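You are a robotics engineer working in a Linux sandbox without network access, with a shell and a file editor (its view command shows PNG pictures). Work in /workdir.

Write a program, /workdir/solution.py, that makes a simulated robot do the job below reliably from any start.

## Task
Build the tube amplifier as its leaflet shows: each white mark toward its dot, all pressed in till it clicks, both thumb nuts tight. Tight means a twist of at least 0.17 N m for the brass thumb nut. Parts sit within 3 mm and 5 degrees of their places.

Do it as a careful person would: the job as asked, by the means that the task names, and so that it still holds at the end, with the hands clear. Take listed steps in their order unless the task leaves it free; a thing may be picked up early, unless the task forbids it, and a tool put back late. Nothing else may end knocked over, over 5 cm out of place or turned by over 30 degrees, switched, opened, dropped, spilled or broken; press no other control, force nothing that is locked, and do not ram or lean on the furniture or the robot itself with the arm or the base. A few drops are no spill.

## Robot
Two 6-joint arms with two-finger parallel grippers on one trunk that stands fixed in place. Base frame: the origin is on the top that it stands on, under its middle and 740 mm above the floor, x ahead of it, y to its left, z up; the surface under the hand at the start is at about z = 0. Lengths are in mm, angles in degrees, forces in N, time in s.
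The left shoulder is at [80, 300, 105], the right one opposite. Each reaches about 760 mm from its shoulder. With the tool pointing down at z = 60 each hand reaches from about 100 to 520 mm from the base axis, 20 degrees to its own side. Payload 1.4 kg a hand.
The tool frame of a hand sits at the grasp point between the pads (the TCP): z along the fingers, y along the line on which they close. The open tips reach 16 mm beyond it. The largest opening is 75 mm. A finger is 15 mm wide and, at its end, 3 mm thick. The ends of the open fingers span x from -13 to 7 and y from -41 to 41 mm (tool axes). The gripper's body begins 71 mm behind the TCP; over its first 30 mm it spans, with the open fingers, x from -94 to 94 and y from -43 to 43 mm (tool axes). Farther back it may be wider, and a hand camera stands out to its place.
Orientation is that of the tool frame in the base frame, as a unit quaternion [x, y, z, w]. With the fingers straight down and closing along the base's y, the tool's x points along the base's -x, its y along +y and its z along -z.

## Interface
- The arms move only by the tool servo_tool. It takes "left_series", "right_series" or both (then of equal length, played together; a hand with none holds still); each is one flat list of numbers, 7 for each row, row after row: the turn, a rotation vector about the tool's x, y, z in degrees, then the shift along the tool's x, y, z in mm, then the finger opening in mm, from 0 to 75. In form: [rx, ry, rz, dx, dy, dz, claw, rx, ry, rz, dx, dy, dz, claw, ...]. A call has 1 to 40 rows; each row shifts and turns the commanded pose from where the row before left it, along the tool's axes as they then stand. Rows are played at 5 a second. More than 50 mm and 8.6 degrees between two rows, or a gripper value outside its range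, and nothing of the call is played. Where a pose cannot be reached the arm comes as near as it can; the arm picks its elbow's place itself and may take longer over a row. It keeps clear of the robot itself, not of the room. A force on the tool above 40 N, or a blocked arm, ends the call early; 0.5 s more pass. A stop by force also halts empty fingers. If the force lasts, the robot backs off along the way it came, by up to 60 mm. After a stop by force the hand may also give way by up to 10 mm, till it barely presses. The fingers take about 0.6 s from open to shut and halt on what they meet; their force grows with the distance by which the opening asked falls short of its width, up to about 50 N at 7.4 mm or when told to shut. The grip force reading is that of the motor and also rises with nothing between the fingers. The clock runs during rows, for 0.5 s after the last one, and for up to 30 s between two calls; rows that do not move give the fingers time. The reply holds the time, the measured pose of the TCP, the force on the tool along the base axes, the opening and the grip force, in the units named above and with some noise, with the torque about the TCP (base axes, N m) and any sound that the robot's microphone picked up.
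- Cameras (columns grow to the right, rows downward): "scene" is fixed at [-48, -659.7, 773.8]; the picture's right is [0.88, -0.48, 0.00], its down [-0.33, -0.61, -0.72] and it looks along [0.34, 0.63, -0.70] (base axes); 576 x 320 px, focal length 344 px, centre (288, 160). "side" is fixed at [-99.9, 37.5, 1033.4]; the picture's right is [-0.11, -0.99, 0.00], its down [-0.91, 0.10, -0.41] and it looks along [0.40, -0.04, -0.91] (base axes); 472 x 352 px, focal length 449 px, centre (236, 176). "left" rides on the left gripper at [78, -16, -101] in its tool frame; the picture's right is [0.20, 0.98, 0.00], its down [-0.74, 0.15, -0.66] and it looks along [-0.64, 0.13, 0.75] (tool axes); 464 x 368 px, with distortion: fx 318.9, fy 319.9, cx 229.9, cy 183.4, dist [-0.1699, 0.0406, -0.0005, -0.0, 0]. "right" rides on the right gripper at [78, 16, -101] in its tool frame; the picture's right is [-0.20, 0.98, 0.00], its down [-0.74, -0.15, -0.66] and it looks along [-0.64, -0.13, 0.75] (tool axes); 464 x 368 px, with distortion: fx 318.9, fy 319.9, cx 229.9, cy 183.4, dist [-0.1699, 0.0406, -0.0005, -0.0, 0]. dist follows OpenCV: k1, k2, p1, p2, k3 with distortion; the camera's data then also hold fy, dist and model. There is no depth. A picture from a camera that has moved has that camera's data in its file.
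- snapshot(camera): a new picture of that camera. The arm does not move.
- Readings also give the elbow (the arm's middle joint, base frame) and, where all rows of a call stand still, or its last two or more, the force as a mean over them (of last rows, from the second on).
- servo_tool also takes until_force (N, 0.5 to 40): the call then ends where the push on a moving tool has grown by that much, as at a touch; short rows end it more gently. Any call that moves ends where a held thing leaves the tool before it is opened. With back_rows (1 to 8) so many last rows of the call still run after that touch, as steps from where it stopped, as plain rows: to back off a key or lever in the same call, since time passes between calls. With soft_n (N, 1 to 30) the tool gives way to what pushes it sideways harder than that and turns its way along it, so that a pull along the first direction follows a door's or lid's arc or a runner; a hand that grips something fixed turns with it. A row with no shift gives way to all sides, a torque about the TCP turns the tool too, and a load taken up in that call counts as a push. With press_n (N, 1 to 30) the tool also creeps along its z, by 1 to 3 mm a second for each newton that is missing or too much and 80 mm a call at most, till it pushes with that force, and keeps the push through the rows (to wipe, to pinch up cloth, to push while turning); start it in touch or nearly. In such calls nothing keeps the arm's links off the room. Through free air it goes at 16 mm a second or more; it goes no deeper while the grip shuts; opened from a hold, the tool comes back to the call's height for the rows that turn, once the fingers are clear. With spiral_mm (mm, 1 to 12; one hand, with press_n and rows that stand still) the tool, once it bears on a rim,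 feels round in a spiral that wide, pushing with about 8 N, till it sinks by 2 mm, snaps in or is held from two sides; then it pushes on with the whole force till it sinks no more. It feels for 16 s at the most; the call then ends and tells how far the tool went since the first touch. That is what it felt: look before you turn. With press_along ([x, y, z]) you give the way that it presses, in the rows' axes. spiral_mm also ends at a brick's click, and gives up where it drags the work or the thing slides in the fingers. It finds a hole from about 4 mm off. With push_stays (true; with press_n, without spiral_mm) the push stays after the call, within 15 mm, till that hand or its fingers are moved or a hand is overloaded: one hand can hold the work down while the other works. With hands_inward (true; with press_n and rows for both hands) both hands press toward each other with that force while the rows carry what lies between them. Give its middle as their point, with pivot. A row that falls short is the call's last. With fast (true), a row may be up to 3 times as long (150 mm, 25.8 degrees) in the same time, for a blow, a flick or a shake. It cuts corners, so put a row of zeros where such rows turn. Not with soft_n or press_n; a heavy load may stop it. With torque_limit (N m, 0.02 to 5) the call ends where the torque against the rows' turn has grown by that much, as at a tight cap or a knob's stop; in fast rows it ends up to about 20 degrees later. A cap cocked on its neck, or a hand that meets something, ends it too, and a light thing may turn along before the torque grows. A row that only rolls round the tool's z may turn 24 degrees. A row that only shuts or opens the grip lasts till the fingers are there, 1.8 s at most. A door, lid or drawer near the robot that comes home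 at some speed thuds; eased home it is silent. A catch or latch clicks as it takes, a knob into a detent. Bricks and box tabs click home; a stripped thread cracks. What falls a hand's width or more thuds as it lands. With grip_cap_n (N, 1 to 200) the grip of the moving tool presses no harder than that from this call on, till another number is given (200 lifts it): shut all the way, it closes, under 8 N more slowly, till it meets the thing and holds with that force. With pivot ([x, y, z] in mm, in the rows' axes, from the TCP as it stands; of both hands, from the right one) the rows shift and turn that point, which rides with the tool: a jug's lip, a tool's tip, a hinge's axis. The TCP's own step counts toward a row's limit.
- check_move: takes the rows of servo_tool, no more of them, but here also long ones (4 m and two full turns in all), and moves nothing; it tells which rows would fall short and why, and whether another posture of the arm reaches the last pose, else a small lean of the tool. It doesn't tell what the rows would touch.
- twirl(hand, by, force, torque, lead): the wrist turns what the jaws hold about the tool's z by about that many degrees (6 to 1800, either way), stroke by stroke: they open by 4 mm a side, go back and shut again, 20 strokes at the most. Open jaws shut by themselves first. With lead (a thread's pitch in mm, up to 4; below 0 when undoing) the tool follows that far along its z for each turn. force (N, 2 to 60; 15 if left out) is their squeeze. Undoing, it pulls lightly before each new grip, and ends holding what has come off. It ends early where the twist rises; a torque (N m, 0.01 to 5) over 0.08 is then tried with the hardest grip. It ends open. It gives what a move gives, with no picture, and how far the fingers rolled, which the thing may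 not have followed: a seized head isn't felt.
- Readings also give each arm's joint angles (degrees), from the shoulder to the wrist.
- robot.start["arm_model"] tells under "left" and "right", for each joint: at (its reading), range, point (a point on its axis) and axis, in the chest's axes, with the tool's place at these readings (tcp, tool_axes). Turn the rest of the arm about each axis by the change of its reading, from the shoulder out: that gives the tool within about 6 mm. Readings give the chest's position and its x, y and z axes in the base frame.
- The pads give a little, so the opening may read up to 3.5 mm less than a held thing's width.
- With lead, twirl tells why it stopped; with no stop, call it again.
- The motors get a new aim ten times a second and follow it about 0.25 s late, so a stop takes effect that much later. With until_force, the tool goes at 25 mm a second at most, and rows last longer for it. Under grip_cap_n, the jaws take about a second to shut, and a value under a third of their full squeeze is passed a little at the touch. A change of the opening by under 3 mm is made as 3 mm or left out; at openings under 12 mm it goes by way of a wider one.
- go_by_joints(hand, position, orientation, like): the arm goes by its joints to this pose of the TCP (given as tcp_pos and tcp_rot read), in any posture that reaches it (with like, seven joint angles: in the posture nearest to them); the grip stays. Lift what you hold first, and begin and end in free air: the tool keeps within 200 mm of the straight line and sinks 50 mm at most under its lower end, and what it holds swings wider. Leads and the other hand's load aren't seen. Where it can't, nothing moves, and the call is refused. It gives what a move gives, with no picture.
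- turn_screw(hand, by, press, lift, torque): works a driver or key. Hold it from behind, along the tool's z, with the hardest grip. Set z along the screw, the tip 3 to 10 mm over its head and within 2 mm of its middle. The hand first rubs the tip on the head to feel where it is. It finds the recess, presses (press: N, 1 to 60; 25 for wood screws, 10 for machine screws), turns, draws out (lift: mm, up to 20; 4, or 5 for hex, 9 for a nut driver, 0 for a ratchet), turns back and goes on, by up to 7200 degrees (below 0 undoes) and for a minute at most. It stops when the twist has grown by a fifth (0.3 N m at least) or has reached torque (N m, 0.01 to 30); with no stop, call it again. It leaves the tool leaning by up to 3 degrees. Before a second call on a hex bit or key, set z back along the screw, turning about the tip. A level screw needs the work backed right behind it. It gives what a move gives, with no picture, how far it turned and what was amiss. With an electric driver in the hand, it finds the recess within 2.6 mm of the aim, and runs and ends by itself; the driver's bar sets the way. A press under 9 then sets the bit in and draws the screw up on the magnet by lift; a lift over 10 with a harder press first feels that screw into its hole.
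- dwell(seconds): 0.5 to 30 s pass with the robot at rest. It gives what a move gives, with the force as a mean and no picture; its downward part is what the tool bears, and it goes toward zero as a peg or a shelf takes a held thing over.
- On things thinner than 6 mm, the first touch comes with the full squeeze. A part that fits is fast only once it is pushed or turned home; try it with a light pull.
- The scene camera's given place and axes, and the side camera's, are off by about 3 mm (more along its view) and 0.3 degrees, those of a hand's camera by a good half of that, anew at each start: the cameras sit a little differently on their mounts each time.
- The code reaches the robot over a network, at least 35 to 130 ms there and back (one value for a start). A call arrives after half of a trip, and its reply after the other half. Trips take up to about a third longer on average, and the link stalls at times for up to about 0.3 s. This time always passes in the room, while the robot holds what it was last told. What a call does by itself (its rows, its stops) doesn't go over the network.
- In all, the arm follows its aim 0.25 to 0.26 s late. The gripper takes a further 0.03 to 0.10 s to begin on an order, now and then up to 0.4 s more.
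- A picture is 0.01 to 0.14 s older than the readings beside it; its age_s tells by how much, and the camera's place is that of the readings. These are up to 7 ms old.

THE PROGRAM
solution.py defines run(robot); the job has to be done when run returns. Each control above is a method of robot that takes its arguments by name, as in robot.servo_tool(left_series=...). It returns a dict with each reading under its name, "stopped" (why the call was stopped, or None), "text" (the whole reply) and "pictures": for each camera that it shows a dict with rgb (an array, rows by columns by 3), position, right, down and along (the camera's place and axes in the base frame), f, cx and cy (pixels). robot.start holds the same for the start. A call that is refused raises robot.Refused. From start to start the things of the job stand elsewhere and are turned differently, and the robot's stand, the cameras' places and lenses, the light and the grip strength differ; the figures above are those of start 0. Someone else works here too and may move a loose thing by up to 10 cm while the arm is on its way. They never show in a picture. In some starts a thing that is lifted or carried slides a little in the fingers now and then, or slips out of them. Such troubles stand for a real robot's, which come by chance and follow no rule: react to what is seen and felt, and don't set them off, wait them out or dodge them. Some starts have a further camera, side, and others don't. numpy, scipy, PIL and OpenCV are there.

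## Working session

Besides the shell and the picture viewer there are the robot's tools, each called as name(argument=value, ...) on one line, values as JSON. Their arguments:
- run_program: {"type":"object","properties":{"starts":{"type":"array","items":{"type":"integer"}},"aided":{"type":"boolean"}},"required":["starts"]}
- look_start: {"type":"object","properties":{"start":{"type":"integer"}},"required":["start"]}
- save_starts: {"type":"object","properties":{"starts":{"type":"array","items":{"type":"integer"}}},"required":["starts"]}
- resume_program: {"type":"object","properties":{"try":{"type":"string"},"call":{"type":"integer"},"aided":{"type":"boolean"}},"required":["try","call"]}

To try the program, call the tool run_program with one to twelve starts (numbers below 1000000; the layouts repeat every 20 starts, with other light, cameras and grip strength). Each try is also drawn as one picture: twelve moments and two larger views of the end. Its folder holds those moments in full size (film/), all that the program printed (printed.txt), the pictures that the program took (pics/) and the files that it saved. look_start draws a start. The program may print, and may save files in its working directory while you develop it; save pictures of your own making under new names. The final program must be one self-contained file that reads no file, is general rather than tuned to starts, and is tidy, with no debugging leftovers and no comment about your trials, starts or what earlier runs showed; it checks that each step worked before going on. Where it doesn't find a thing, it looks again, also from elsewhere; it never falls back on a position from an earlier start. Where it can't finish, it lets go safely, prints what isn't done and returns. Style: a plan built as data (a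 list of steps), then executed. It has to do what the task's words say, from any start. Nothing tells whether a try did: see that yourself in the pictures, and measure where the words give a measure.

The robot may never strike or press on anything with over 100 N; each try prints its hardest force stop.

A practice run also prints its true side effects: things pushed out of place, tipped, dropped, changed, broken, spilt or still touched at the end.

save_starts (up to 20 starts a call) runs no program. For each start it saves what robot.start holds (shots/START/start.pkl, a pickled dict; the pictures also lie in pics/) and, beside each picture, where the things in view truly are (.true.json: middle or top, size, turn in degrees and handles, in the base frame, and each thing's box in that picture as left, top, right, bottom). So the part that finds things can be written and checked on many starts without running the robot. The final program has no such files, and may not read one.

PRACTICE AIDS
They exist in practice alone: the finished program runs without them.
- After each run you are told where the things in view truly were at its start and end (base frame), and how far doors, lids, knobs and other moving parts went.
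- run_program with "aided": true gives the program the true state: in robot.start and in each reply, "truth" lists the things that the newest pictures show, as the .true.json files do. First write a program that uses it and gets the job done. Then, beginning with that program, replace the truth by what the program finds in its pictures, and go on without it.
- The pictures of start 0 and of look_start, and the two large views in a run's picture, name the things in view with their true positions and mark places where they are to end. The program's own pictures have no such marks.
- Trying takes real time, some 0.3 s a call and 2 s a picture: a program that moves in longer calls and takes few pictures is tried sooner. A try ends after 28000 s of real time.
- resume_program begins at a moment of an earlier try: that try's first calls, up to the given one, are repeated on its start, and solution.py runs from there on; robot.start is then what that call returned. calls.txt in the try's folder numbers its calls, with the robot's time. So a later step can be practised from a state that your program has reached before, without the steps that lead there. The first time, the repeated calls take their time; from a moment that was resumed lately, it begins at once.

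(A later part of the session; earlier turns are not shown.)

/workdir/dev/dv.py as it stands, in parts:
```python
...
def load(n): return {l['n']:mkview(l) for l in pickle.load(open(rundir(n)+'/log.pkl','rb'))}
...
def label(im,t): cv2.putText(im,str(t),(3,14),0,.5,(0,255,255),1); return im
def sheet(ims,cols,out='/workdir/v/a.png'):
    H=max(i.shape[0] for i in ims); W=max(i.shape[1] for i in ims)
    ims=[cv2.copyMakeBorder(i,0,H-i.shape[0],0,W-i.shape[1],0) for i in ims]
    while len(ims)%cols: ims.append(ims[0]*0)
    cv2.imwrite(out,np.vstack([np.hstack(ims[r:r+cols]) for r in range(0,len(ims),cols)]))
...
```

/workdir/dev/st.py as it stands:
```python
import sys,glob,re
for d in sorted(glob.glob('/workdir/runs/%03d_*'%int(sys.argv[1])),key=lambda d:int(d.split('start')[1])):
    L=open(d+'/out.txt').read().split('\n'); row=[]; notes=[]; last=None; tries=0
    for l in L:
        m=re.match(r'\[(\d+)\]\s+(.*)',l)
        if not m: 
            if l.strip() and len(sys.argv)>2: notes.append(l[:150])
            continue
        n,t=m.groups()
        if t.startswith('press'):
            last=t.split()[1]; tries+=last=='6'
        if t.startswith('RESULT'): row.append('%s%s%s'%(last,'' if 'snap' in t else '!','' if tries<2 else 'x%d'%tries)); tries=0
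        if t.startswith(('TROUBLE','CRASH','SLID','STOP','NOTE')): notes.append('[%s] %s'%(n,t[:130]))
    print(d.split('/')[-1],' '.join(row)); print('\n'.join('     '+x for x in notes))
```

```bash
cd /workdir && python3 dev/st.py 54 | cut -c1-190; for d in runs/054_*; do echo -n "$(basename $d):$(grep -c 'heard: snap' $d/io.txt) "; done; echo; tail -12 runs/054_start5814/out.txt | cut -c1-200
```

```text
054_start264 26 26 18 22 26 14 18 18 18 18 22 22 22 22 22 22! 22!
     [57] NOTE survey 0 []
     [456] TROUBLE fit the middle shield the shield is not where it was
     [464] NOTE gathered shield [ 265.1 -331.     7.9] 0 [ 213.5 -406.9    9.1]
     [925] SLID [ -1.3   0.9   5.    0.  -12.1  -0. ]
     [925] SLID [-0.4 -0.4  0.3  0.   3.3 -0. ]
     [925] SLID [ 1.9 -0.1 -2.2 -0.1  1.7  0. ]
054_start265 22 26 22 18 26 18 22 18 18 18 18 18 22 26 18 18! 18!
     [57] NOTE survey 0 []
054_start266 26 26 22 22 22 18 22 18 18 18 22x2 18 26 18 18x2 18! 18!
     [57] NOTE survey 0 []
     [176] NOTE confirmed chassis True
054_start267 22 22 22 22 22 22 26 14 18 18 18 22 18x2 22 26 26! 26!
     [57] NOTE survey 0 []
     [383] SLID [-0.2  0.2  0.7 -0.5 -0.   0.1]
054_start268 22 22 22 18 14 14 18 18 18 18 18 22 18 22 26 26! 26!
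     [57] NOTE survey 0 []
     [837] SLID [-0.1  0.6  4.6 -0.  -8.7  0. ]
     [837] SLID [ 1.9 -0.4 -2.1  0.   2.  -0. ]
054_start269 22 26 22x2 18 18 14 18 18 18 18 18x2 26
     [57] NOTE survey 0 []
     [146] TROUBLE fit the right capacitor stopped in row 8 (right hand): the held thing left the tool; the commanded pose is now the measure
     [158] NOTE fallen capacitor 3 [([439.0, -280.0, 27.0], 86, 73, 0.16), ([432.0, -281.0, 34.0], 83, 76, 0.5), ([433.0, -282.0, 32.0], -99,
     [158] NOTE gathered capacitor [ 417.6 -302.3  119.9] 0 [ 424.9 -310.8   29. ]
     [164] NOTE fallen capacitor 3 [([431.0, -281.0, 34.0], 78, 81, 0.9), ([432.0, -283.0, 36.0], 81, 82, 0.55), ([431.0, -282.0, 33.0], -101
     [166] TROUBLE fit the right capacitor a power tube is not where it was
     [180] NOTE fallen power tube 3 [([413.0, -205.0, 55.0], 101, 51, 0.05), ([409.0, -207.0, 59.0], 103, 49, 0.49), ([413.0, -205.0, 55.0], 
     [180] NOTE gathered power tube [ 417.1 -240.4   25.3] 0 [ 413.4 -231.3   36.9]
     [186] NOTE fallen capacitor 3 [([425.0, -285.0, 43.0], 77, 90, 0.9), ([427.0, -286.0, 41.0], 77, 87, 1.0), ([428.0, -285.0, 39.0], -104,
     [218] NOTE fallen capacitor 3 [([207.0, -379.0, 27.0], -120, 90, 0.9), ([207.0, -378.0, 30.0], -120, 88, 1.26), ([207.0, -377.0, 33.0], 
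     [227] SLID [-1.7  0.2  0.3 -0.  -5.1 -0. ]
     [250] NOTE fallen power tube 3 [([406.0, -203.0, 64.0], 104, 48, 1.58), ([406.0, -202.0, 66.0], 106, 46, 0.54), ([406.0, -203.0, 64.0], 
     [252] TROUBLE fit the right capacitor the power tube is not where it was
     [265] NOTE fallen power tube 3 [([415.0, -204.0, 53.0], 99, 51, 0.29), ([408.0, -206.0, 60.0], 105, 48, 0.98), ([415.0, -204.0, 53.0], -
     [265] NOTE gathered power tube [ 414.1 -229.4   37.9] 0 [ 415.7 -234.5   32.7]
     [328] TROUBLE fit the left capacitor the capacitor is not where it was
     [342] NOTE fallen capacitor 3 [([212.0, -469.0, 28.0], -86, 95, 0.83), ([215.0, -469.0, 25.0], -85, 94, 1.55), ([214.0, -468.0, 29.0], 9
     [342] NOTE gathered capacitor [ 208.  -408.5   22.5] 0 [ 211.5 -438.1   27.4]
     [348] NOTE fallen capacitor 3 [([215.0, -469.0, 25.0], -84, 94, 1.62), ([215.0, -469.0, 26.0], -84, 94, 1.56), ([214.0, -468.0, 28.0], 9
     [358] SLID [ 2.9  0.7 -4.5 -0.2  5.2  0.2]
     [381] NOTE fallen capacitor 3 [([207.0, -379.0, 27.0], -90, 90, 1.62), ([205.0, -379.0, 32.0], -91, 89, 1.26), ([205.0, -377.0, 32.0], 8
     [475] NOTE fallen power tube 3 [([408.0, -206.0, 60.0], 105, 48, 0.98), ([408.0, -208.0, 61.0], 108, 46, 0.2), ([408.0, -206.0, 60.0], -
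     [479] TROUBLE fit the left power tube the power tube is not where it was
     [493] NOTE fallen power tube 3 [([411.0, -211.0, 51.0], 167, 33, 0.06), ([411.0, -211.0, 51.0], 167, 33, 0.0), ([411.0, -211.0, 51.0], -
     [493] NOTE gathered power tube [ 412.9 -231.5   39. ] 0 [ 414.2 -232.6   37.7]
     [499] NOTE fallen power tube 3 [([408.0, -202.0, 63.0], 101, 52, 1.13), ([406.0, -203.0, 64.0], 104, 48, 0.93), ([408.0, -202.0, 63.0], 
     [899] TROUBLE fit the left shield the shield is not where it was
     [907] NOTE gathered shield [249.2 285.9   8.9] 0 [176.1 317.7   8.2]
     [907] TROUBLE fit the left shield there is no way to hold the shield
     [909] TROUBLE fit the left shield there is no way to hold the shield
     [911] TROUBLE fit the left shield there is no way to hold the shield
     [913] TROUBLE fit the left shield there is no way to hold the shield
     [915] TROUBLE fit the left shield there is no way to hold the shield
     [917] TROUBLE fit the left shield there is no way to hold the shield
     [919] TROUBLE fit the left shield there is no way to hold the shield
     [921] TROUBLE fit the left shield there is no way to hold the shield
     [923] TROUBLE fit the left shield there is no way to hold the shield
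054_start270 22 22 18 22 18 14 18 18 18 18 22 18x2 18 22 26 26! 26!
     [57] NOTE survey 0 []
     [730] SLID [-1.2  0.1  2.7  0.  -9.  -0. ]
     [730] SLID [ 0.5 -0.  -0.4  0.1  1.1  0.1]
     [746] SLID [-0.3  0.  -0.2  0.  -5.4 -0. ]
     [746] SLID [-0.9 -0.1  0.6 -0.  -2.1 -0. ]
     [746] TROUBLE fit the right thumb nut the right hand has no room to turn the nut
     [787] SLID [-0.6 -0.4  2.9  0.1 -8.7 -0. ]
054_start271 26 22 18 18 18 22 14 18 18x2 14x2 18 22 18 22 22 22! 22!
     [57] NOTE survey 0 []
     [392] SLID [0.8 0.3 1.7 0.1 2.1 0. ]
     [807] TROUBLE fit the left thumb nut the thumb nut is not where it was
     [821] NOTE fallen thumb nut 3 [([210.0, -181.0, 17.0], 174, 0, 0.79), ([213.0, -181.0, 10.0], 173, 2, 1.38), ([215.0, -180.0, 16.0], -25
     [821] NOTE gathered thumb nut [ 200.8 -258.4    9.1] 0 [ 210.4 -181.4    9.4]
     [823] TROUBLE fit the left thumb nut left hand out of reach, approached as far as the arm can: row 29 (row 29: the arm would meet the ot
054_start272 22 18 22 22 18 18 22 18x2 18 18 26 22 22x2 26 22 22! 22!
     [57] NOTE survey 0 []
     [864] SLID [-0.7  0.2  2.   0.  -7.9 -0. ]
054_start5814 22 26 22 22 26x2 18 18 18x4 18 18 30!
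     [57] NOTE survey 0 []
     [176] NOTE confirmed chassis True
     [513] TROUBLE fit the right shield this shield does not click there
     [513] CRASH Traceback (most recent call last):
054_start5815 18 26 18 22 22 26 18 18 18 18 30!
     [57] NOTE survey 0 []
     [449] TROUBLE fit the right shield this shield does not click there
     [449] CRASH Traceback (most recent call last):
054_start5816 
     [57] NOTE survey 0 []
     [69] TROUBLE fit the left transformer stopped in row 4 (left hand): the held thing left the tool; the commanded pose is now the measure
     [81] NOTE fallen transformer 3 [([515.0, 380.0, 25.0], -159, 119, -0.1), ([520.0, 382.0, 25.0], -158, 111, -0.13), ([519.0, 382.0, 25.0
     [87] NOTE fallen transformer 3 [([482.0, 325.0, 28.0], -20, 127, -0.25), ([482.0, 325.0, 28.0], -20, 127, 0.0), ([482.0, 325.0, 28.0], 
     [95] NOTE fallen transformer 3 [([523.0, 381.0, 21.0], -167, 89, 0.07), ([520.0, 383.0, 26.0], -158, 89, 0.32), ([520.0, 382.0, 26.0], 
     [101] NOTE fallen transformer 3 [([482.0, 325.0, 28.0], -20, 127, -0.25), ([482.0, 325.0, 28.0], -20, 127, 0.0), ([482.0, 325.0, 28.0], 
     [109] NOTE fallen transformer 3 [([523.0, 381.0, 21.0], -167, 89, 0.07), ([520.0, 384.0, 25.0], -158, 90, 0.31), ([522.0, 383.0, 24.0], 
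     [115] NOTE fallen transformer 3 [([475.0, 230.0, 39.0], -179, 48, -0.16), ([474.0, 228.0, 43.0], -177, 47, 0.15), ([474.0, 228.0, 43.0],
     [115] NOTE gathered transformer [372.2 336.4 112.2] 1 [345.1 197.7   9.4]
     [158] NOTE fallen transformer 3 [([476.0, -223.0, 34.0], 5, 131, -0.07), ([479.0, -222.0, 35.0], 0, 132, -0.24), ([479.0, -222.0, 35.0],
     [165] NOTE fallen transformer 3 [([455.0, 238.0, 48.0], -165, 55, -0.16), ([455.0, 238.0, 48.0], -165, 55, 0.0), ([455.0, 238.0, 48.0], 
     [172] NOTE fallen transformer 3 [([509.0, -513.0, 28.0], 171, 36, -0.17), ([509.0, -513.0, 28.0], 171, 36, 0.0), ([509.0, -513.0, 28.0],
     [178] NOTE fallen transformer 3 [([484.0, -288.0, 22.0], 170, 81, -0.29), ([484.0, -288.0, 22.0], 170, 81, 0.0), ([484.0, -288.0, 22.0],
     [178] NOTE survey 30 ['transformer']
     [227] NOTE fallen transformer 3 [([523.0, 380.0, 20.0], -168, 79, -0.1), ([520.0, 385.0, 24.0], -159, 83, -0.01), ([520.0, 385.0, 24.0],
     [234] NOTE fallen transformer 3 [([480.0, -376.0, 34.0], 1, 131, -0.18), ([480.0, -376.0, 34.0], 1, 131, 0.0), ([478.0, -382.0, 38.0], 1
     [241] NOTE fallen transformer 3 [([477.0, 304.0, 37.0], -179, 48, -0.21), ([477.0, 305.0, 39.0], 179, 48, -0.12), ([478.0, 309.0, 38.0],
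     [241] NOTE survey -20 ['transformer']
     [285] NOTE fallen transformer 3 [([447.0, 233.0, 56.0], -177, 50, 0.39), ([447.0, 233.0, 56.0], -177, 50, 0.0), ([447.0, 233.0, 56.0], 3
     [291] NOTE fallen transformer 3 [([493.0, 369.0, 37.0], -149, 51, 0.05), ([494.0, 370.0, 36.0], -150, 52, 0.0), ([493.0, 369.0, 37.0], 3
     [291] NOTE survey 15 ['transformer']
     [291] TROUBLE fit the left transformer a transformer is not to be found
     [341] NOTE fallen transformer 3 [([527.0, 381.0, 19.0], 88, 90, -0.11), ([527.0, 381.0, 19.0], 88, 90, 0.0), ([527.0, 381.0, 19.0], -92,
     [347] NOTE fallen transformer 3 [([512.0, 441.0, 31.0], -93, 90, -0.22), ([512.0, 441.0, 31.0], -93, 90, 0.0), ([512.0, 441.0, 31.0], 87
     [347] NOTE survey -40 ['transformer']
     [391] NOTE fallen transformer 3 [([458.0, 245.0, 44.0], -154, 53, -0.08), ([458.0, 245.0, 44.0], -154, 53, 0.0), ([458.0, 245.0, 44.0], 
     [397] NOTE fallen transformer 3 [([447.0, 170.0, 57.0], 162, 51, -0.32), ([451.0, 168.0, 58.0], 169, 47, 0.0), ([451.0, 168.0, 58.0], -1
     [397] NOTE survey 50 ['transformer']
     [441] NOTE fallen transformer 3 [([498.0, 373.0, 31.0], -152, 48, 0.14), ([498.0, 373.0, 31.0], -152, 48, 0.0), ([498.0, 373.0, 31.0], 2
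     [448] NOTE fallen transformer 3 [([476.0, -375.0, 39.0], -173, 47, 0.07), ([476.0, -372.0, 39.0], -177, 47, 0.0), ([477.0, -372.0, 39.0]
     [455] NOTE fallen transformer 3 [([463.0, 241.0, 38.0], -169, 54, 0.03), ([463.0, 241.0, 38.0], -169, 54, 0.0), ([463.0, 241.0, 38.0], 1
     [455] NOTE survey 0 ['transformer']
     [455] TROUBLE fit the left transformer a transformer is not to be found
     [501] NOTE fallen transformer 3 [([455.0, 238.0, 48.0], -165, 54, -0.08), ([455.0, 238.0, 48.0], -165, 54, 0.0), ([455.0, 238.0, 48.0], 
     [508] NOTE fallen transformer 3 [([484.0, -289.0, 22.0], 171, 81, -0.25), ([484.0, -289.0, 22.0], 171, 81, 0.0), ([484.0, -289.0, 22.0],
     [508] NOTE survey 30 ['transformer']
     [557] NOTE fallen transformer 3 [([434.0, 233.0, 45.0], -179, 88, 0.02), ([434.0, 233.0, 45.0], -179, 88, 0.0), ([434.0, 233.0, 45.0], 1
     [564] NOTE fallen transformer 3 [([478.0, -375.0, 36.0], 0, 132, -0.06), ([478.0, -378.0, 38.0], -1, 133, -0.16), ([478.0, -378.0, 38.0]
     [571] NOTE fallen transformer 3 [([473.0, 326.0, 35.0], -174, 46, -0.32), ([476.0, 325.0, 38.0], -175, 43, 0.0), ([476.0, 325.0, 38.0], 
     [571] NOTE survey -20 ['transformer']
     [615] NOTE fallen transformer 3 [([495.0, 370.0, 36.0], -150, 53, 0.04), ([495.0, 370.0, 36.0], -150, 53, 0.0), ([495.0, 370.0, 36.0], 3
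     [621] NOTE fallen transformer 3 [([488.0, 229.0, 14.0], 96, 82, -0.28), ([488.0, 229.0, 14.0], 96, 82, 0.0), ([488.0, 229.0, 14.0], -84,
     [621] NOTE survey 15 ['transformer']
     [621] TROUBLE fit the left transformer a transformer is not to be found
     [671] NOTE fallen transformer 3 [([531.0, 380.0, 16.0], 90, 89, -0.18), ([531.0, 380.0, 16.0], 90, 89, 0.0), ([531.0, 380.0, 16.0], -90,
     [678] NOTE fallen transformer 3 [([463.0, -433.0, 41.0], -156, 51, -0.28), ([463.0, -433.0, 41.0], -156, 51, 0.0), ([463.0, -433.0, 41.0
     [678] NOTE survey -40 ['transformer']
     [723] NOTE fallen transformer 3 [([456.0, 243.0, 46.0], -154, 52, -0.07), ([456.0, 243.0, 46.0], -154, 52, 0.0), ([456.0, 243.0, 46.0], 
     [729] NOTE fallen transformer 3 [([511.0, 378.0, 26.0], -158, 169, -0.15), ([515.0, 383.0, 28.0], 147, 169, 0.0), ([513.0, 382.0, 28.0],
     [735] NOTE fallen transformer 3 [([445.0, 168.0, 61.0], 173, 49, -0.16), ([445.0, 168.0, 61.0], 173, 49, 0.0), ([445.0, 168.0, 61.0], -7
     [735] NOTE survey 50 ['transformer']
     [779] NOTE fallen transformer 3 [([521.0, 384.0, 23.0], -159, 87, 0.18), ([521.0, 385.0, 24.0], -157, 90, 0.18), ([521.0, 385.0, 24.0], 
     [779] NOTE survey 0 []
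     [785] NOTE fallen transformer 3 [([518.0, 383.0, 27.0], -154, 174, 0.51), ([518.0, 381.0, 28.0], 56, 179, 0.0), ([518.0, 381.0, 28.0], -
     [785] TROUBLE fit the left transformer the fallen transformer is not where it was
     [797] NOTE fallen transformer 3 [([521.0, 383.0, 25.0], -160, 92, -0.03), ([521.0, 384.0, 24.0], -158, 91, 0.39), ([521.0, 383.0, 26.0],
     [805] NOTE fallen transformer 3 [([514.0, 386.0, 38.0], 1, 128, 0.05), ([514.0, 386.0, 38.0], 1, 128, 0.0), ([514.0, 386.0, 38.0], -179,
     [813] NOTE fallen transformer 3 [([520.0, 382.0, 25.0], -159, 91, -0.01), ([520.0, 385.0, 25.0], -157, 90, 0.25), ([519.0, 385.0, 26.0],
     [813] NOTE gathered transformer [520.4 384.4  56.1] 1 [345.1 197.7   9.4]
     [857] NOTE fallen transformer 3 [([447.0, 233.0, 56.0], 5, 130, 0.3), ([447.0, 233.0, 56.0], 5, 130, 0.0), ([447.0, 233.0, 56.0], -175, 
     [864] NOTE fallen transformer 3 [([480.0, -389.0, 31.0], -180, 40, -0.11), ([480.0, -389.0, 31.0], -180, 40, 0.0), ([480.0, -389.0, 31.0
     [871] NOTE fallen transformer 3 [([505.0, 379.0, 25.0], -144, 50, -0.13), ([505.0, 379.0, 25.0], -144, 50, 0.0), ([505.0, 379.0, 25.0], 
     [871] NOTE survey 30 ['transformer']
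     [919] NOTE fallen transformer 3 [([435.0, 233.0, 45.0], -178, 89, 0.1), ([435.0, 233.0, 45.0], -178, 89, 0.0), ([435.0, 233.0, 45.0], 2,
     [925] NOTE fallen transformer 3 [([519.0, 378.0, 21.0], -176, 90, 0.05), ([522.0, 379.0, 23.0], -177, 96, -0.1), ([522.0, 379.0, 23.0], 
     [925] NOTE survey -20 ['transformer']
     [969] NOTE fallen transformer 3 [([447.0, 234.0, 56.0], 5, 129, 0.38), ([447.0, 234.0, 56.0], 5, 129, 0.0), ([447.0, 234.0, 56.0], -175,
     [976] NOTE fallen transformer 3 [([452.0, -281.0, 28.0], 179, 85, -0.17), ([452.0, -281.0, 28.0], 179, 85, 0.0), ([452.0, -281.0, 28.0],
     [983] NOTE fallen transformer 3 [([488.0, 230.0, 13.0], 96, 84, -0.24), ([486.0, 232.0, 17.0], 91, 88, -0.25), ([486.0, 231.0, 17.0], -8
     [989] NOTE fallen transformer 3 [([501.0, 439.0, 44.0], 168, 49, -0.3), ([501.0, 439.0, 44.0], 168, 49, 0.0), ([501.0, 439.0, 44.0], -12
     [989] NOTE survey 15 ['transformer']
     [989] TROUBLE fit the left transformer a transformer is not to be found
     [1039] NOTE fallen transformer 3 [([511.0, 385.0, 27.0], -174, 87, -0.13), ([511.0, 385.0, 27.0], -174, 87, 0.0), ([511.0, 385.0, 27.0], 
     [1039] NOTE survey -40 ['transformer']
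     [1082] NOTE fallen transformer 3 [([465.0, -226.0, 32.0], 179, 48, -0.04), ([465.0, -226.0, 32.0], 179, 48, 0.0), ([465.0, -226.0, 32.0],
     [1089] NOTE fallen transformer 3 [([481.0, 166.0, 29.0], -178, 48, -0.06), ([478.0, 166.0, 38.0], -174, 47, -0.09), ([478.0, 166.0, 38.0]
     [1089] NOTE survey 50 ['transformer']
     [1133] NOTE fallen transformer 3 [([501.0, 375.0, 27.0], -156, 46, 0.52), ([502.0, 378.0, 23.0], -158, 46, -0.17), ([502.0, 378.0, 23.0],
     [1140] NOTE fallen transformer 3 [([477.0, -365.0, 38.0], -177, 47, -0.28), ([477.0, -365.0, 38.0], -177, 47, 0.0), ([477.0, -365.0, 38.0
     [1140] NOTE survey 0 ['transformer']
     [1140] TROUBLE fit the left transformer a transformer is not to be found
     [1187] NOTE fallen transformer 3 [([454.0, 238.0, 48.0], -165, 55, -0.06), ([454.0, 238.0, 48.0], -165, 55, 0.0), ([454.0, 238.0, 48.0], 
     [1193] NOTE fallen transformer 3 [([502.0, 501.0, 38.0], 172, 43, -0.17), ([502.0, 501.0, 38.0], 172, 43, 0.0), ([502.0, 501.0, 38.0], -8
     [1193] NOTE survey 30 ['transformer']
     [1241] NOTE fallen transformer 3 [([518.0, 378.0, 21.0], -176, 90, 0.02), ([518.0, 377.0, 22.0], -176, 92, -0.28), ([518.0, 378.0, 21.0],
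     [1248] NOTE fallen transformer 3 [([459.0, -378.0, 42.0], -179, 52, -0.04), ([459.0, -378.0, 42.0], -179, 52, 0.0), ([459.0, -378.0, 42.0
     [1248] NOTE survey -20 ['transformer']
     [1293] NOTE fallen transformer 3 [([450.0, 233.0, 54.0], 6, 129, 0.03), ([455.0, 228.0, 55.0], 11, 137, 0.0), ([454.0, 227.0, 57.0], -165
     [1293] NOTE survey 15 ['transformer']
     [1293] TROUBLE fit the left transformer a transformer is not to be found
     [1342] NOTE fallen transformer 3 [([442.0, -225.0, 28.0], -179, 82, -0.28), ([442.0, -225.0, 28.0], -179, 82, 0.0), ([442.0, -225.0, 28.0
     [1348] NOTE fallen transformer 3 [([459.0, -435.0, 37.0], 25, 39, -0.28), ([459.0, -435.0, 37.0], 25, 39, 0.0), ([459.0, -435.0, 37.0], -
     [1348] NOTE survey -40 ['transformer']
     [1393] NOTE fallen transformer 3 [([456.0, 244.0, 46.0], -154, 52, -0.02), ([456.0, 244.0, 46.0], -154, 52, 0.0), ([456.0, 244.0, 46.0], 
     [1399] NOTE fallen transformer 3 [([447.0, 166.0, 61.0], -177, 49, -0.12), ([447.0, 166.0, 61.0], -177, 49, 0.0), ([447.0, 166.0, 61.0], 
     [1405] NOTE fallen transformer 3 [([403.0, 133.0, 95.0], -3, 88, -0.18), ([403.0, 133.0, 95.0], -3, 88, 0.0), ([403.0, 133.0, 95.0], 177,
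     [1411] NOTE fallen transformer 3 [([505.0, 377.0, 29.0], -156, 60, -0.25), ([505.0, 377.0, 29.0], -156, 60, 0.0), ([505.0, 377.0, 29.0], 
     [1411] NOTE survey 50 ['transformer']
     [1448] NOTE survey 0 ['transformer']
     [1448] TROUBLE fit the left transformer a transformer is not to be found
     [1495] NOTE fallen transformer 3 [([521.0, 384.0, 21.0], -159, 91, 0.22), ([522.0, 384.0, 23.0], -160, 91, 0.09), ([521.0, 384.0, 21.0], 
     [1501] NOTE fallen transformer 3 [([467.0, 241.0, 30.0], -165, 52, -0.22), ([467.0, 241.0, 30.0], -165, 52, 0.0), ([467.0, 241.0, 30.0], 
     [1508] NOTE fallen transformer 3 [([484.0, -289.0, 22.0], 171, 86, -0.29), ([484.0, -289.0, 22.0], 171, 86, 0.0), ([484.0, -289.0, 22.0],
     [1508] NOTE survey 30 ['transformer']
     [1557] NOTE fallen transformer 3 [([434.0, 233.0, 45.0], -179, 89, 0.05), ([434.0, 233.0, 45.0], -179, 89, 0.0), ([434.0, 233.0, 45.0], 1
     [1563] NOTE fallen transformer 3 [([519.0, 376.0, 20.0], -179, 91, 0.05), ([521.0, 378.0, 24.0], 179, 97, -0.13), ([521.0, 378.0, 24.0], 
     [1563] NOTE survey -20 ['transformer']
     [1607] NOTE fallen transformer 3 [([447.0, 233.0, 56.0], -177, 50, 0.48), ([447.0, 233.0, 56.0], -177, 50, 0.0), ([447.0, 233.0, 56.0], 3
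     [1607] NOTE survey 15 ['transformer']
     [1607] TROUBLE fit the left transformer a transformer is not to be found
054_start264:15 054_start265:15 054_start266:15 054_start267:15 054_start268:15 054_start269:12 054_start270:15 054_start271:15 054_start272:15 054_start5814:10 054_start5815:10 054_start5816:0 
  File "solution.py", line 2757, in attempt
    say('TROUBLE', step.name, trouble); on_trouble(builder)
                                        ~~~~~~~~~~^^^^^^^^^
  File "solution.py", line 2830, in on_trouble
    save_state(b, 'trouble'); _R[0].snapshot(camera='scene')
    ~~~~~~~~~~^^^^^^^^^^^^^^
  File "solution.py", line 2821, in save_state
    _os.makedirs('state', exist_ok=True); _pickle.dump(_state(b), open('state/%d.pkl' % _R[0].n, 'wb')); say('== state', tag)
                                          ~~~~~~~~~~~~^^^^^^^^^^^^^^^^^^^^^^^^^^^^^^^^^^^^^^^^^^^^^^^^^
_pickle.PicklingError: Can't pickle <class '<run_path>.Slot'>: import of module '<run_path>' failed

[513] real 1943 cpu 136
```

```bash
cd /workdir && grep -v -E "^\[[0-9]+\]   (down|press|held|chassis)" runs/054_start5816/out.txt | cut -c1-260 | sed -n 14,70p; grep -n "left the tool" -B6 -A4 runs/054_start5816/io.txt | cut -c1-260
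```

```text
[57] == state fit the left transformer
[57] transformer left 3.0 yaw 17 0 lean 10 [422.8 346.9  24.7]
[60]   seen 60 0.97
[62]   seen 62 0.96
[64]   at [-0.5  2.  -0.5 -0.   0.  -0. ] [ 0.3 -0.4  1.  -0.1 -0.1 -0.1]
[68] == state picked
[69] TROUBLE fit the left transformer stopped in row 4 (left hand): the held thing left the tool; the commanded pose is now the measured one
[69] == state trouble
[75]   stock transformer [([515.0, 380.0, 25.0], 119, -0.1), ([482.0, 325.0, 28.0], 127, -0.25)]
[81] NOTE fallen transformer 3 [([515.0, 380.0, 25.0], -159, 119, -0.1), ([520.0, 382.0, 25.0], -158, 111, -0.13), ([519.0, 382.0, 25.0], 22, 69, -0.23), ([521.0, 383.0, 25.0], -157, 94, 0.03)]
[87] NOTE fallen transformer 3 [([482.0, 325.0, 28.0], -20, 127, -0.25), ([482.0, 325.0, 28.0], -20, 127, 0.0), ([482.0, 325.0, 28.0], 160, 53, 0.0), ([478.0, 307.0, 39.0], 159, 49, 0.0)]
[89]   stock transformer [([523.0, 381.0, 21.0], 89, 0.07), ([482.0, 325.0, 28.0], 127, -0.25), ([481.0, 375.0, 36.0], 35, -0.35)]
[95] NOTE fallen transformer 3 [([523.0, 381.0, 21.0], -167, 89, 0.07), ([520.0, 383.0, 26.0], -158, 89, 0.32), ([520.0, 382.0, 26.0], 22, 90, -0.07), ([519.0, 382.0, 26.0], -158, 90, 0.41)]
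[101] NOTE fallen transformer 3 [([482.0, 325.0, 28.0], -20, 127, -0.25), ([482.0, 325.0, 28.0], -20, 127, 0.0), ([482.0, 325.0, 28.0], 160, 53, 0.0), ([496.0, 299.0, 12.0], 89, 90, 0.0)]
[103]   stock transformer [([523.0, 381.0, 21.0], 89, 0.07), ([475.0, 230.0, 39.0], 48, -0.16), ([479.0, 324.0, 31.0], 49, -0.35), ([481.0, 375.0, 36.0], 35, -0.35)]
[109] NOTE fallen transformer 3 [([523.0, 381.0, 21.0], -167, 89, 0.07), ([520.0, 384.0, 25.0], -158, 90, 0.31), ([522.0, 383.0, 24.0], 18, 93, -0.03), ([519.0, 383.0, 28.0], -158, 91, 0.41)]
[115] NOTE fallen transformer 3 [([475.0, 230.0, 39.0], -179, 48, -0.16), ([474.0, 228.0, 43.0], -177, 47, 0.15), ([474.0, 228.0, 43.0], 2, 133, 0.05), ([499.0, 205.0, 36.0], -171, 31, 0.0)]
[115] NOTE gathered transformer [372.2 336.4 112.2] 1 [345.1 197.7   9.4]
[152]   stock transformer [([476.0, -223.0, 34.0], 131, -0.07), ([455.0, 238.0, 48.0], 55, -0.16), ([509.0, -513.0, 28.0], 36, -0.17), ([484.0, -288.0, 22.0], 81, -0.29)]
[158] NOTE fallen transformer 3 [([476.0, -223.0, 34.0], 5, 131, -0.07), ([479.0, -222.0, 35.0], 0, 132, -0.24), ([479.0, -222.0, 35.0], -180, 48, -0.09), ([478.0, -229.0, 41.0], 177, 47, 0.04)]
[165] NOTE fallen transformer 3 [([455.0, 238.0, 48.0], -165, 55, -0.16), ([455.0, 238.0, 48.0], -165, 55, 0.0), ([455.0, 238.0, 48.0], 15, 125, 0.0), ([472.0, 243.0, 46.0], -3, 134, 0.15)]
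[172] NOTE fallen transformer 3 [([509.0, -513.0, 28.0], 171, 36, -0.17), ([509.0, -513.0, 28.0], 171, 36, 0.0), ([509.0, -513.0, 28.0], -9, 144, 0.0)]
[178] NOTE fallen transformer 3 [([484.0, -288.0, 22.0], 170, 81, -0.29), ([484.0, -288.0, 22.0], 170, 81, 0.0), ([484.0, -288.0, 22.0], -10, 99, 0.0), ([481.0, -247.0, 39.0], 0, 135, 0.22)]
[178] NOTE survey 30 ['transformer']
[220]   stock transformer [([523.0, 380.0, 20.0], 79, -0.1), ([480.0, -376.0, 34.0], 131, -0.18), ([477.0, 304.0, 37.0], 48, -0.21), ([464.0, 233.0, 37.0], 54, -0.35)]
[227] NOTE fallen transformer 3 [([523.0, 380.0, 20.0], -168, 79, -0.1), ([520.0, 385.0, 24.0], -159, 83, -0.01), ([520.0, 385.0, 24.0], 21, 97, -0.2), ([517.0, 383.0, 29.0], -160, 90, 0.02)]
[234] NOTE fallen transformer 3 [([480.0, -376.0, 34.0], 1, 131, -0.18), ([480.0, -376.0, 34.0], 1, 131, 0.0), ([478.0, -382.0, 38.0], 179, 47, 0.13), ([469.0, -363.0, 34.0], 174, 45, 0.13)]
[241] NOTE fallen transformer 3 [([477.0, 304.0, 37.0], -179, 48, -0.21), ([477.0, 305.0, 39.0], 179, 48, -0.12), ([478.0, 309.0, 38.0], -2, 133, 0.0), ([476.0, 285.0, 40.0], 0, 133, 0.23)]
[241] NOTE survey -20 ['transformer']
[278]   stock transformer [([447.0, 233.0, 56.0], 50, 0.39), ([493.0, 369.0, 37.0], 51, 0.05), ([452.0, -367.0, 43.0], 38, -0.35), ([453.0, -284.0, 43.0], 47, -0.35)]
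[285] NOTE fallen transformer 3 [([447.0, 233.0, 56.0], -177, 50, 0.39), ([447.0, 233.0, 56.0], -177, 50, 0.0), ([447.0, 233.0, 56.0], 3, 130, 0.0), ([469.0, 236.0, 33.0], 116, 51, 0.0)]
[291] NOTE fallen transformer 3 [([493.0, 369.0, 37.0], -149, 51, 0.05), ([494.0, 370.0, 36.0], -150, 52, 0.0), ([493.0, 369.0, 37.0], 31, 129, 0.0), ([496.0, 370.0, 33.0], -150, 51, 0.0)]
[291] NOTE survey 15 ['transformer']
[291] == state fit the left transformer
[291] TROUBLE fit the left transformer a transformer is not to be found
[291] == state trouble
[334]   stock transformer [([527.0, 381.0, 19.0], 90, -0.11), ([512.0, 441.0, 31.0], 90, -0.22), ([481.0, -416.0, 31.0], 50, -0.35), ([451.0, -288.0, 29.0], 85, -0.35)]
[341] NOTE fallen transformer 3 [([527.0, 381.0, 19.0], 88, 90, -0.11), ([527.0, 381.0, 19.0], 88, 90, 0.0), ([527.0, 381.0, 19.0], -92, 90, 0.0), ([499.0, 400.0, 42.0], -29, 138, -0.13)]
[347] NOTE fallen transformer 3 [([512.0, 441.0, 31.0], -93, 90, -0.22), ([512.0, 441.0, 31.0], -93, 90, 0.0), ([512.0, 441.0, 31.0], 87, 90, 0.0), ([499.0, 445.0, 50.0], 7, 128, 0.22)]
[347] NOTE survey -40 ['transformer']
[384]   stock transformer [([458.0, 245.0, 44.0], 53, -0.08), ([447.0, 170.0, 57.0], 51, -0.32), ([503.0, 376.0, 42.0], 37, -0.35)]
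[391] NOTE fallen transformer 3 [([458.0, 245.0, 44.0], -154, 53, -0.08), ([458.0, 245.0, 44.0], -154, 53, 0.0), ([458.0, 245.0, 44.0], 26, 127, 0.0), ([482.0, 258.0, 21.0], -1, 93, 0.0)]
[397] NOTE fallen transformer 3 [([447.0, 170.0, 57.0], 162, 51, -0.32), ([451.0, 168.0, 58.0], 169, 47, 0.0), ([451.0, 168.0, 58.0], -10, 133, 0.0), ([464.0, 166.0, 46.0], 180, 47, 0.0)]
[397] NOTE survey 50 ['transformer']
[434]   stock transformer [([498.0, 373.0, 31.0], 48, 0.14), ([476.0, -375.0, 39.0], 47, 0.07), ([463.0, 241.0, 38.0], 54, 0.03), ([482.0, 277.0, 29.0], 49, -0.35)]
[441] NOTE fallen transformer 3 [([498.0, 373.0, 31.0], -152, 48, 0.14), ([498.0, 373.0, 31.0], -152, 48, 0.0), ([498.0, 373.0, 31.0], 28, 132, 0.0), ([519.0, 384.0, 28.0], -158, 93, 0.02)]
[448] NOTE fallen transformer 3 [([476.0, -375.0, 39.0], -173, 47, 0.07), ([476.0, -372.0, 39.0], -177, 47, 0.0), ([477.0, -372.0, 39.0], 3, 133, 0.15), ([475.0, -373.0, 35.0], -178, 35, 0.0)]
[455] NOTE fallen transformer 3 [([463.0, 241.0, 38.0], -169, 54, 0.03), ([463.0, 241.0, 38.0], -169, 54, 0.0), ([463.0, 241.0, 38.0], 11, 126, 0.0), ([472.0, 216.0, 40.0], -166, 32, 0.0)]
[455] NOTE survey 0 ['transformer']
[455] == state fit the left transformer
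[455] TROUBLE fit the left transformer a transformer is not to be found
[455] == state trouble
[494]   stock transformer [([455.0, 238.0, 48.0], 54, -0.08), ([500.0, 369.0, 43.0], 0, 0.11), ([484.0, -289.0, 22.0], 81, -0.25)]
[501] NOTE fallen transformer 3 [([455.0, 238.0, 48.0], -165, 54, -0.08), ([455.0, 238.0, 48.0], -165, 54, 0.0), ([455.0, 238.0, 48.0], 15, 126, 0.0), ([473.0, 246.0, 45.0], 178, 46, 0.07)]
[508] NOTE fallen transformer 3 [([484.0, -289.0, 22.0], 171, 81, -0.25), ([484.0, -289.0, 22.0], 171, 81, 0.0), ([484.0, -289.0, 22.0], -9, 99, 0.0), ([465.0, -264.0, 43.0], 166, 51, 0.0)]
[508] NOTE survey 30 ['transformer']
[550]   stock transformer [([434.0, 233.0, 45.0], 88, 0.02), ([478.0, -375.0, 36.0], 132, -0.06), ([473.0, 326.0, 35.0], 46, -0.32)]
63-63 141.0 servo left 3 {} [421.8, 350.9, 72.2] F [0.8, -0.3, -0.4] M [-0.06, 0.03, 0.02] g 70.0 0.0
64-64 141.8 servo left 1 {} [422.2, 351.0, 70.6] F [0.2, -0.6, 1.8] M [-0.03, -0.01, 0.05] g 70.0 0.1
65-65 143.6 servo left 4 {} [422.1, 350.5, 70.9] F [-0.1, -0.6, 1.7] M [0.01, 0.13, 0.0] g 45.7 51.5
66-66 145.5 servo left 6 {} [419.5, 351.1, 92.2] F [-1.3, 0.2, -4.7] M [0.01, -0.05, 0.01] g 45.7 50.4
67-67 snapshot left
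68-68 146.5 servo left 1 {} [419.9, 351.5, 93.7] F [-2.8, -1.3, -4.8] M [0.04, -0.05, 0.02] g 45.7 50.9
69:69 150.5 servo left 23 {} [374.4, 337.9, 159.5] F [-0.1, 1.0, -2.4] M [0.02, -0.07, -0.06] g 0.0 38.4 stopped in row 4 (left hand): the held thing left the tool; the commanded pose is now the measured one
70-70 snapshot scene
71-71 snapshot left
72-72 152.3 servo left 3 {} [351.6, 325.3, 152.0] F [1.3, -0.5, 1.4] M [0.03, -0.04, -0.02] g 75.1 0.0
73-73 snapshot left
```

```bash
cd /workdir
./p <<'E'
V=load((54,5816))
print(list(V)[:60])
ims=[label(big(V[n],1.0),n) for n in [n for n in V if 72<n<100][:9]]
V2=load((54,269))
ims+=[label(big(V2[n],1.0),n) for n in [n for n in V2 if 897<n<910][:3]]
sheet(ims,4)
E
```

```text
[4, 6, 8, 10, 12, 14, 16, 19, 21, 23, 25, 27, 29, 31, 34, 36, 38, 40, 42, 44, 47, 49, 51, 53, 55, 57, 60, 62, 67, 71, 73, 75, 77, 79, 81, 83, 85, 87, 89, 91, 93, 95, 97, 99, 101, 103, 105, 107, 109, 111, 113, 115, 117, 119, 121, 123, 125, 127, 129, 131]
```

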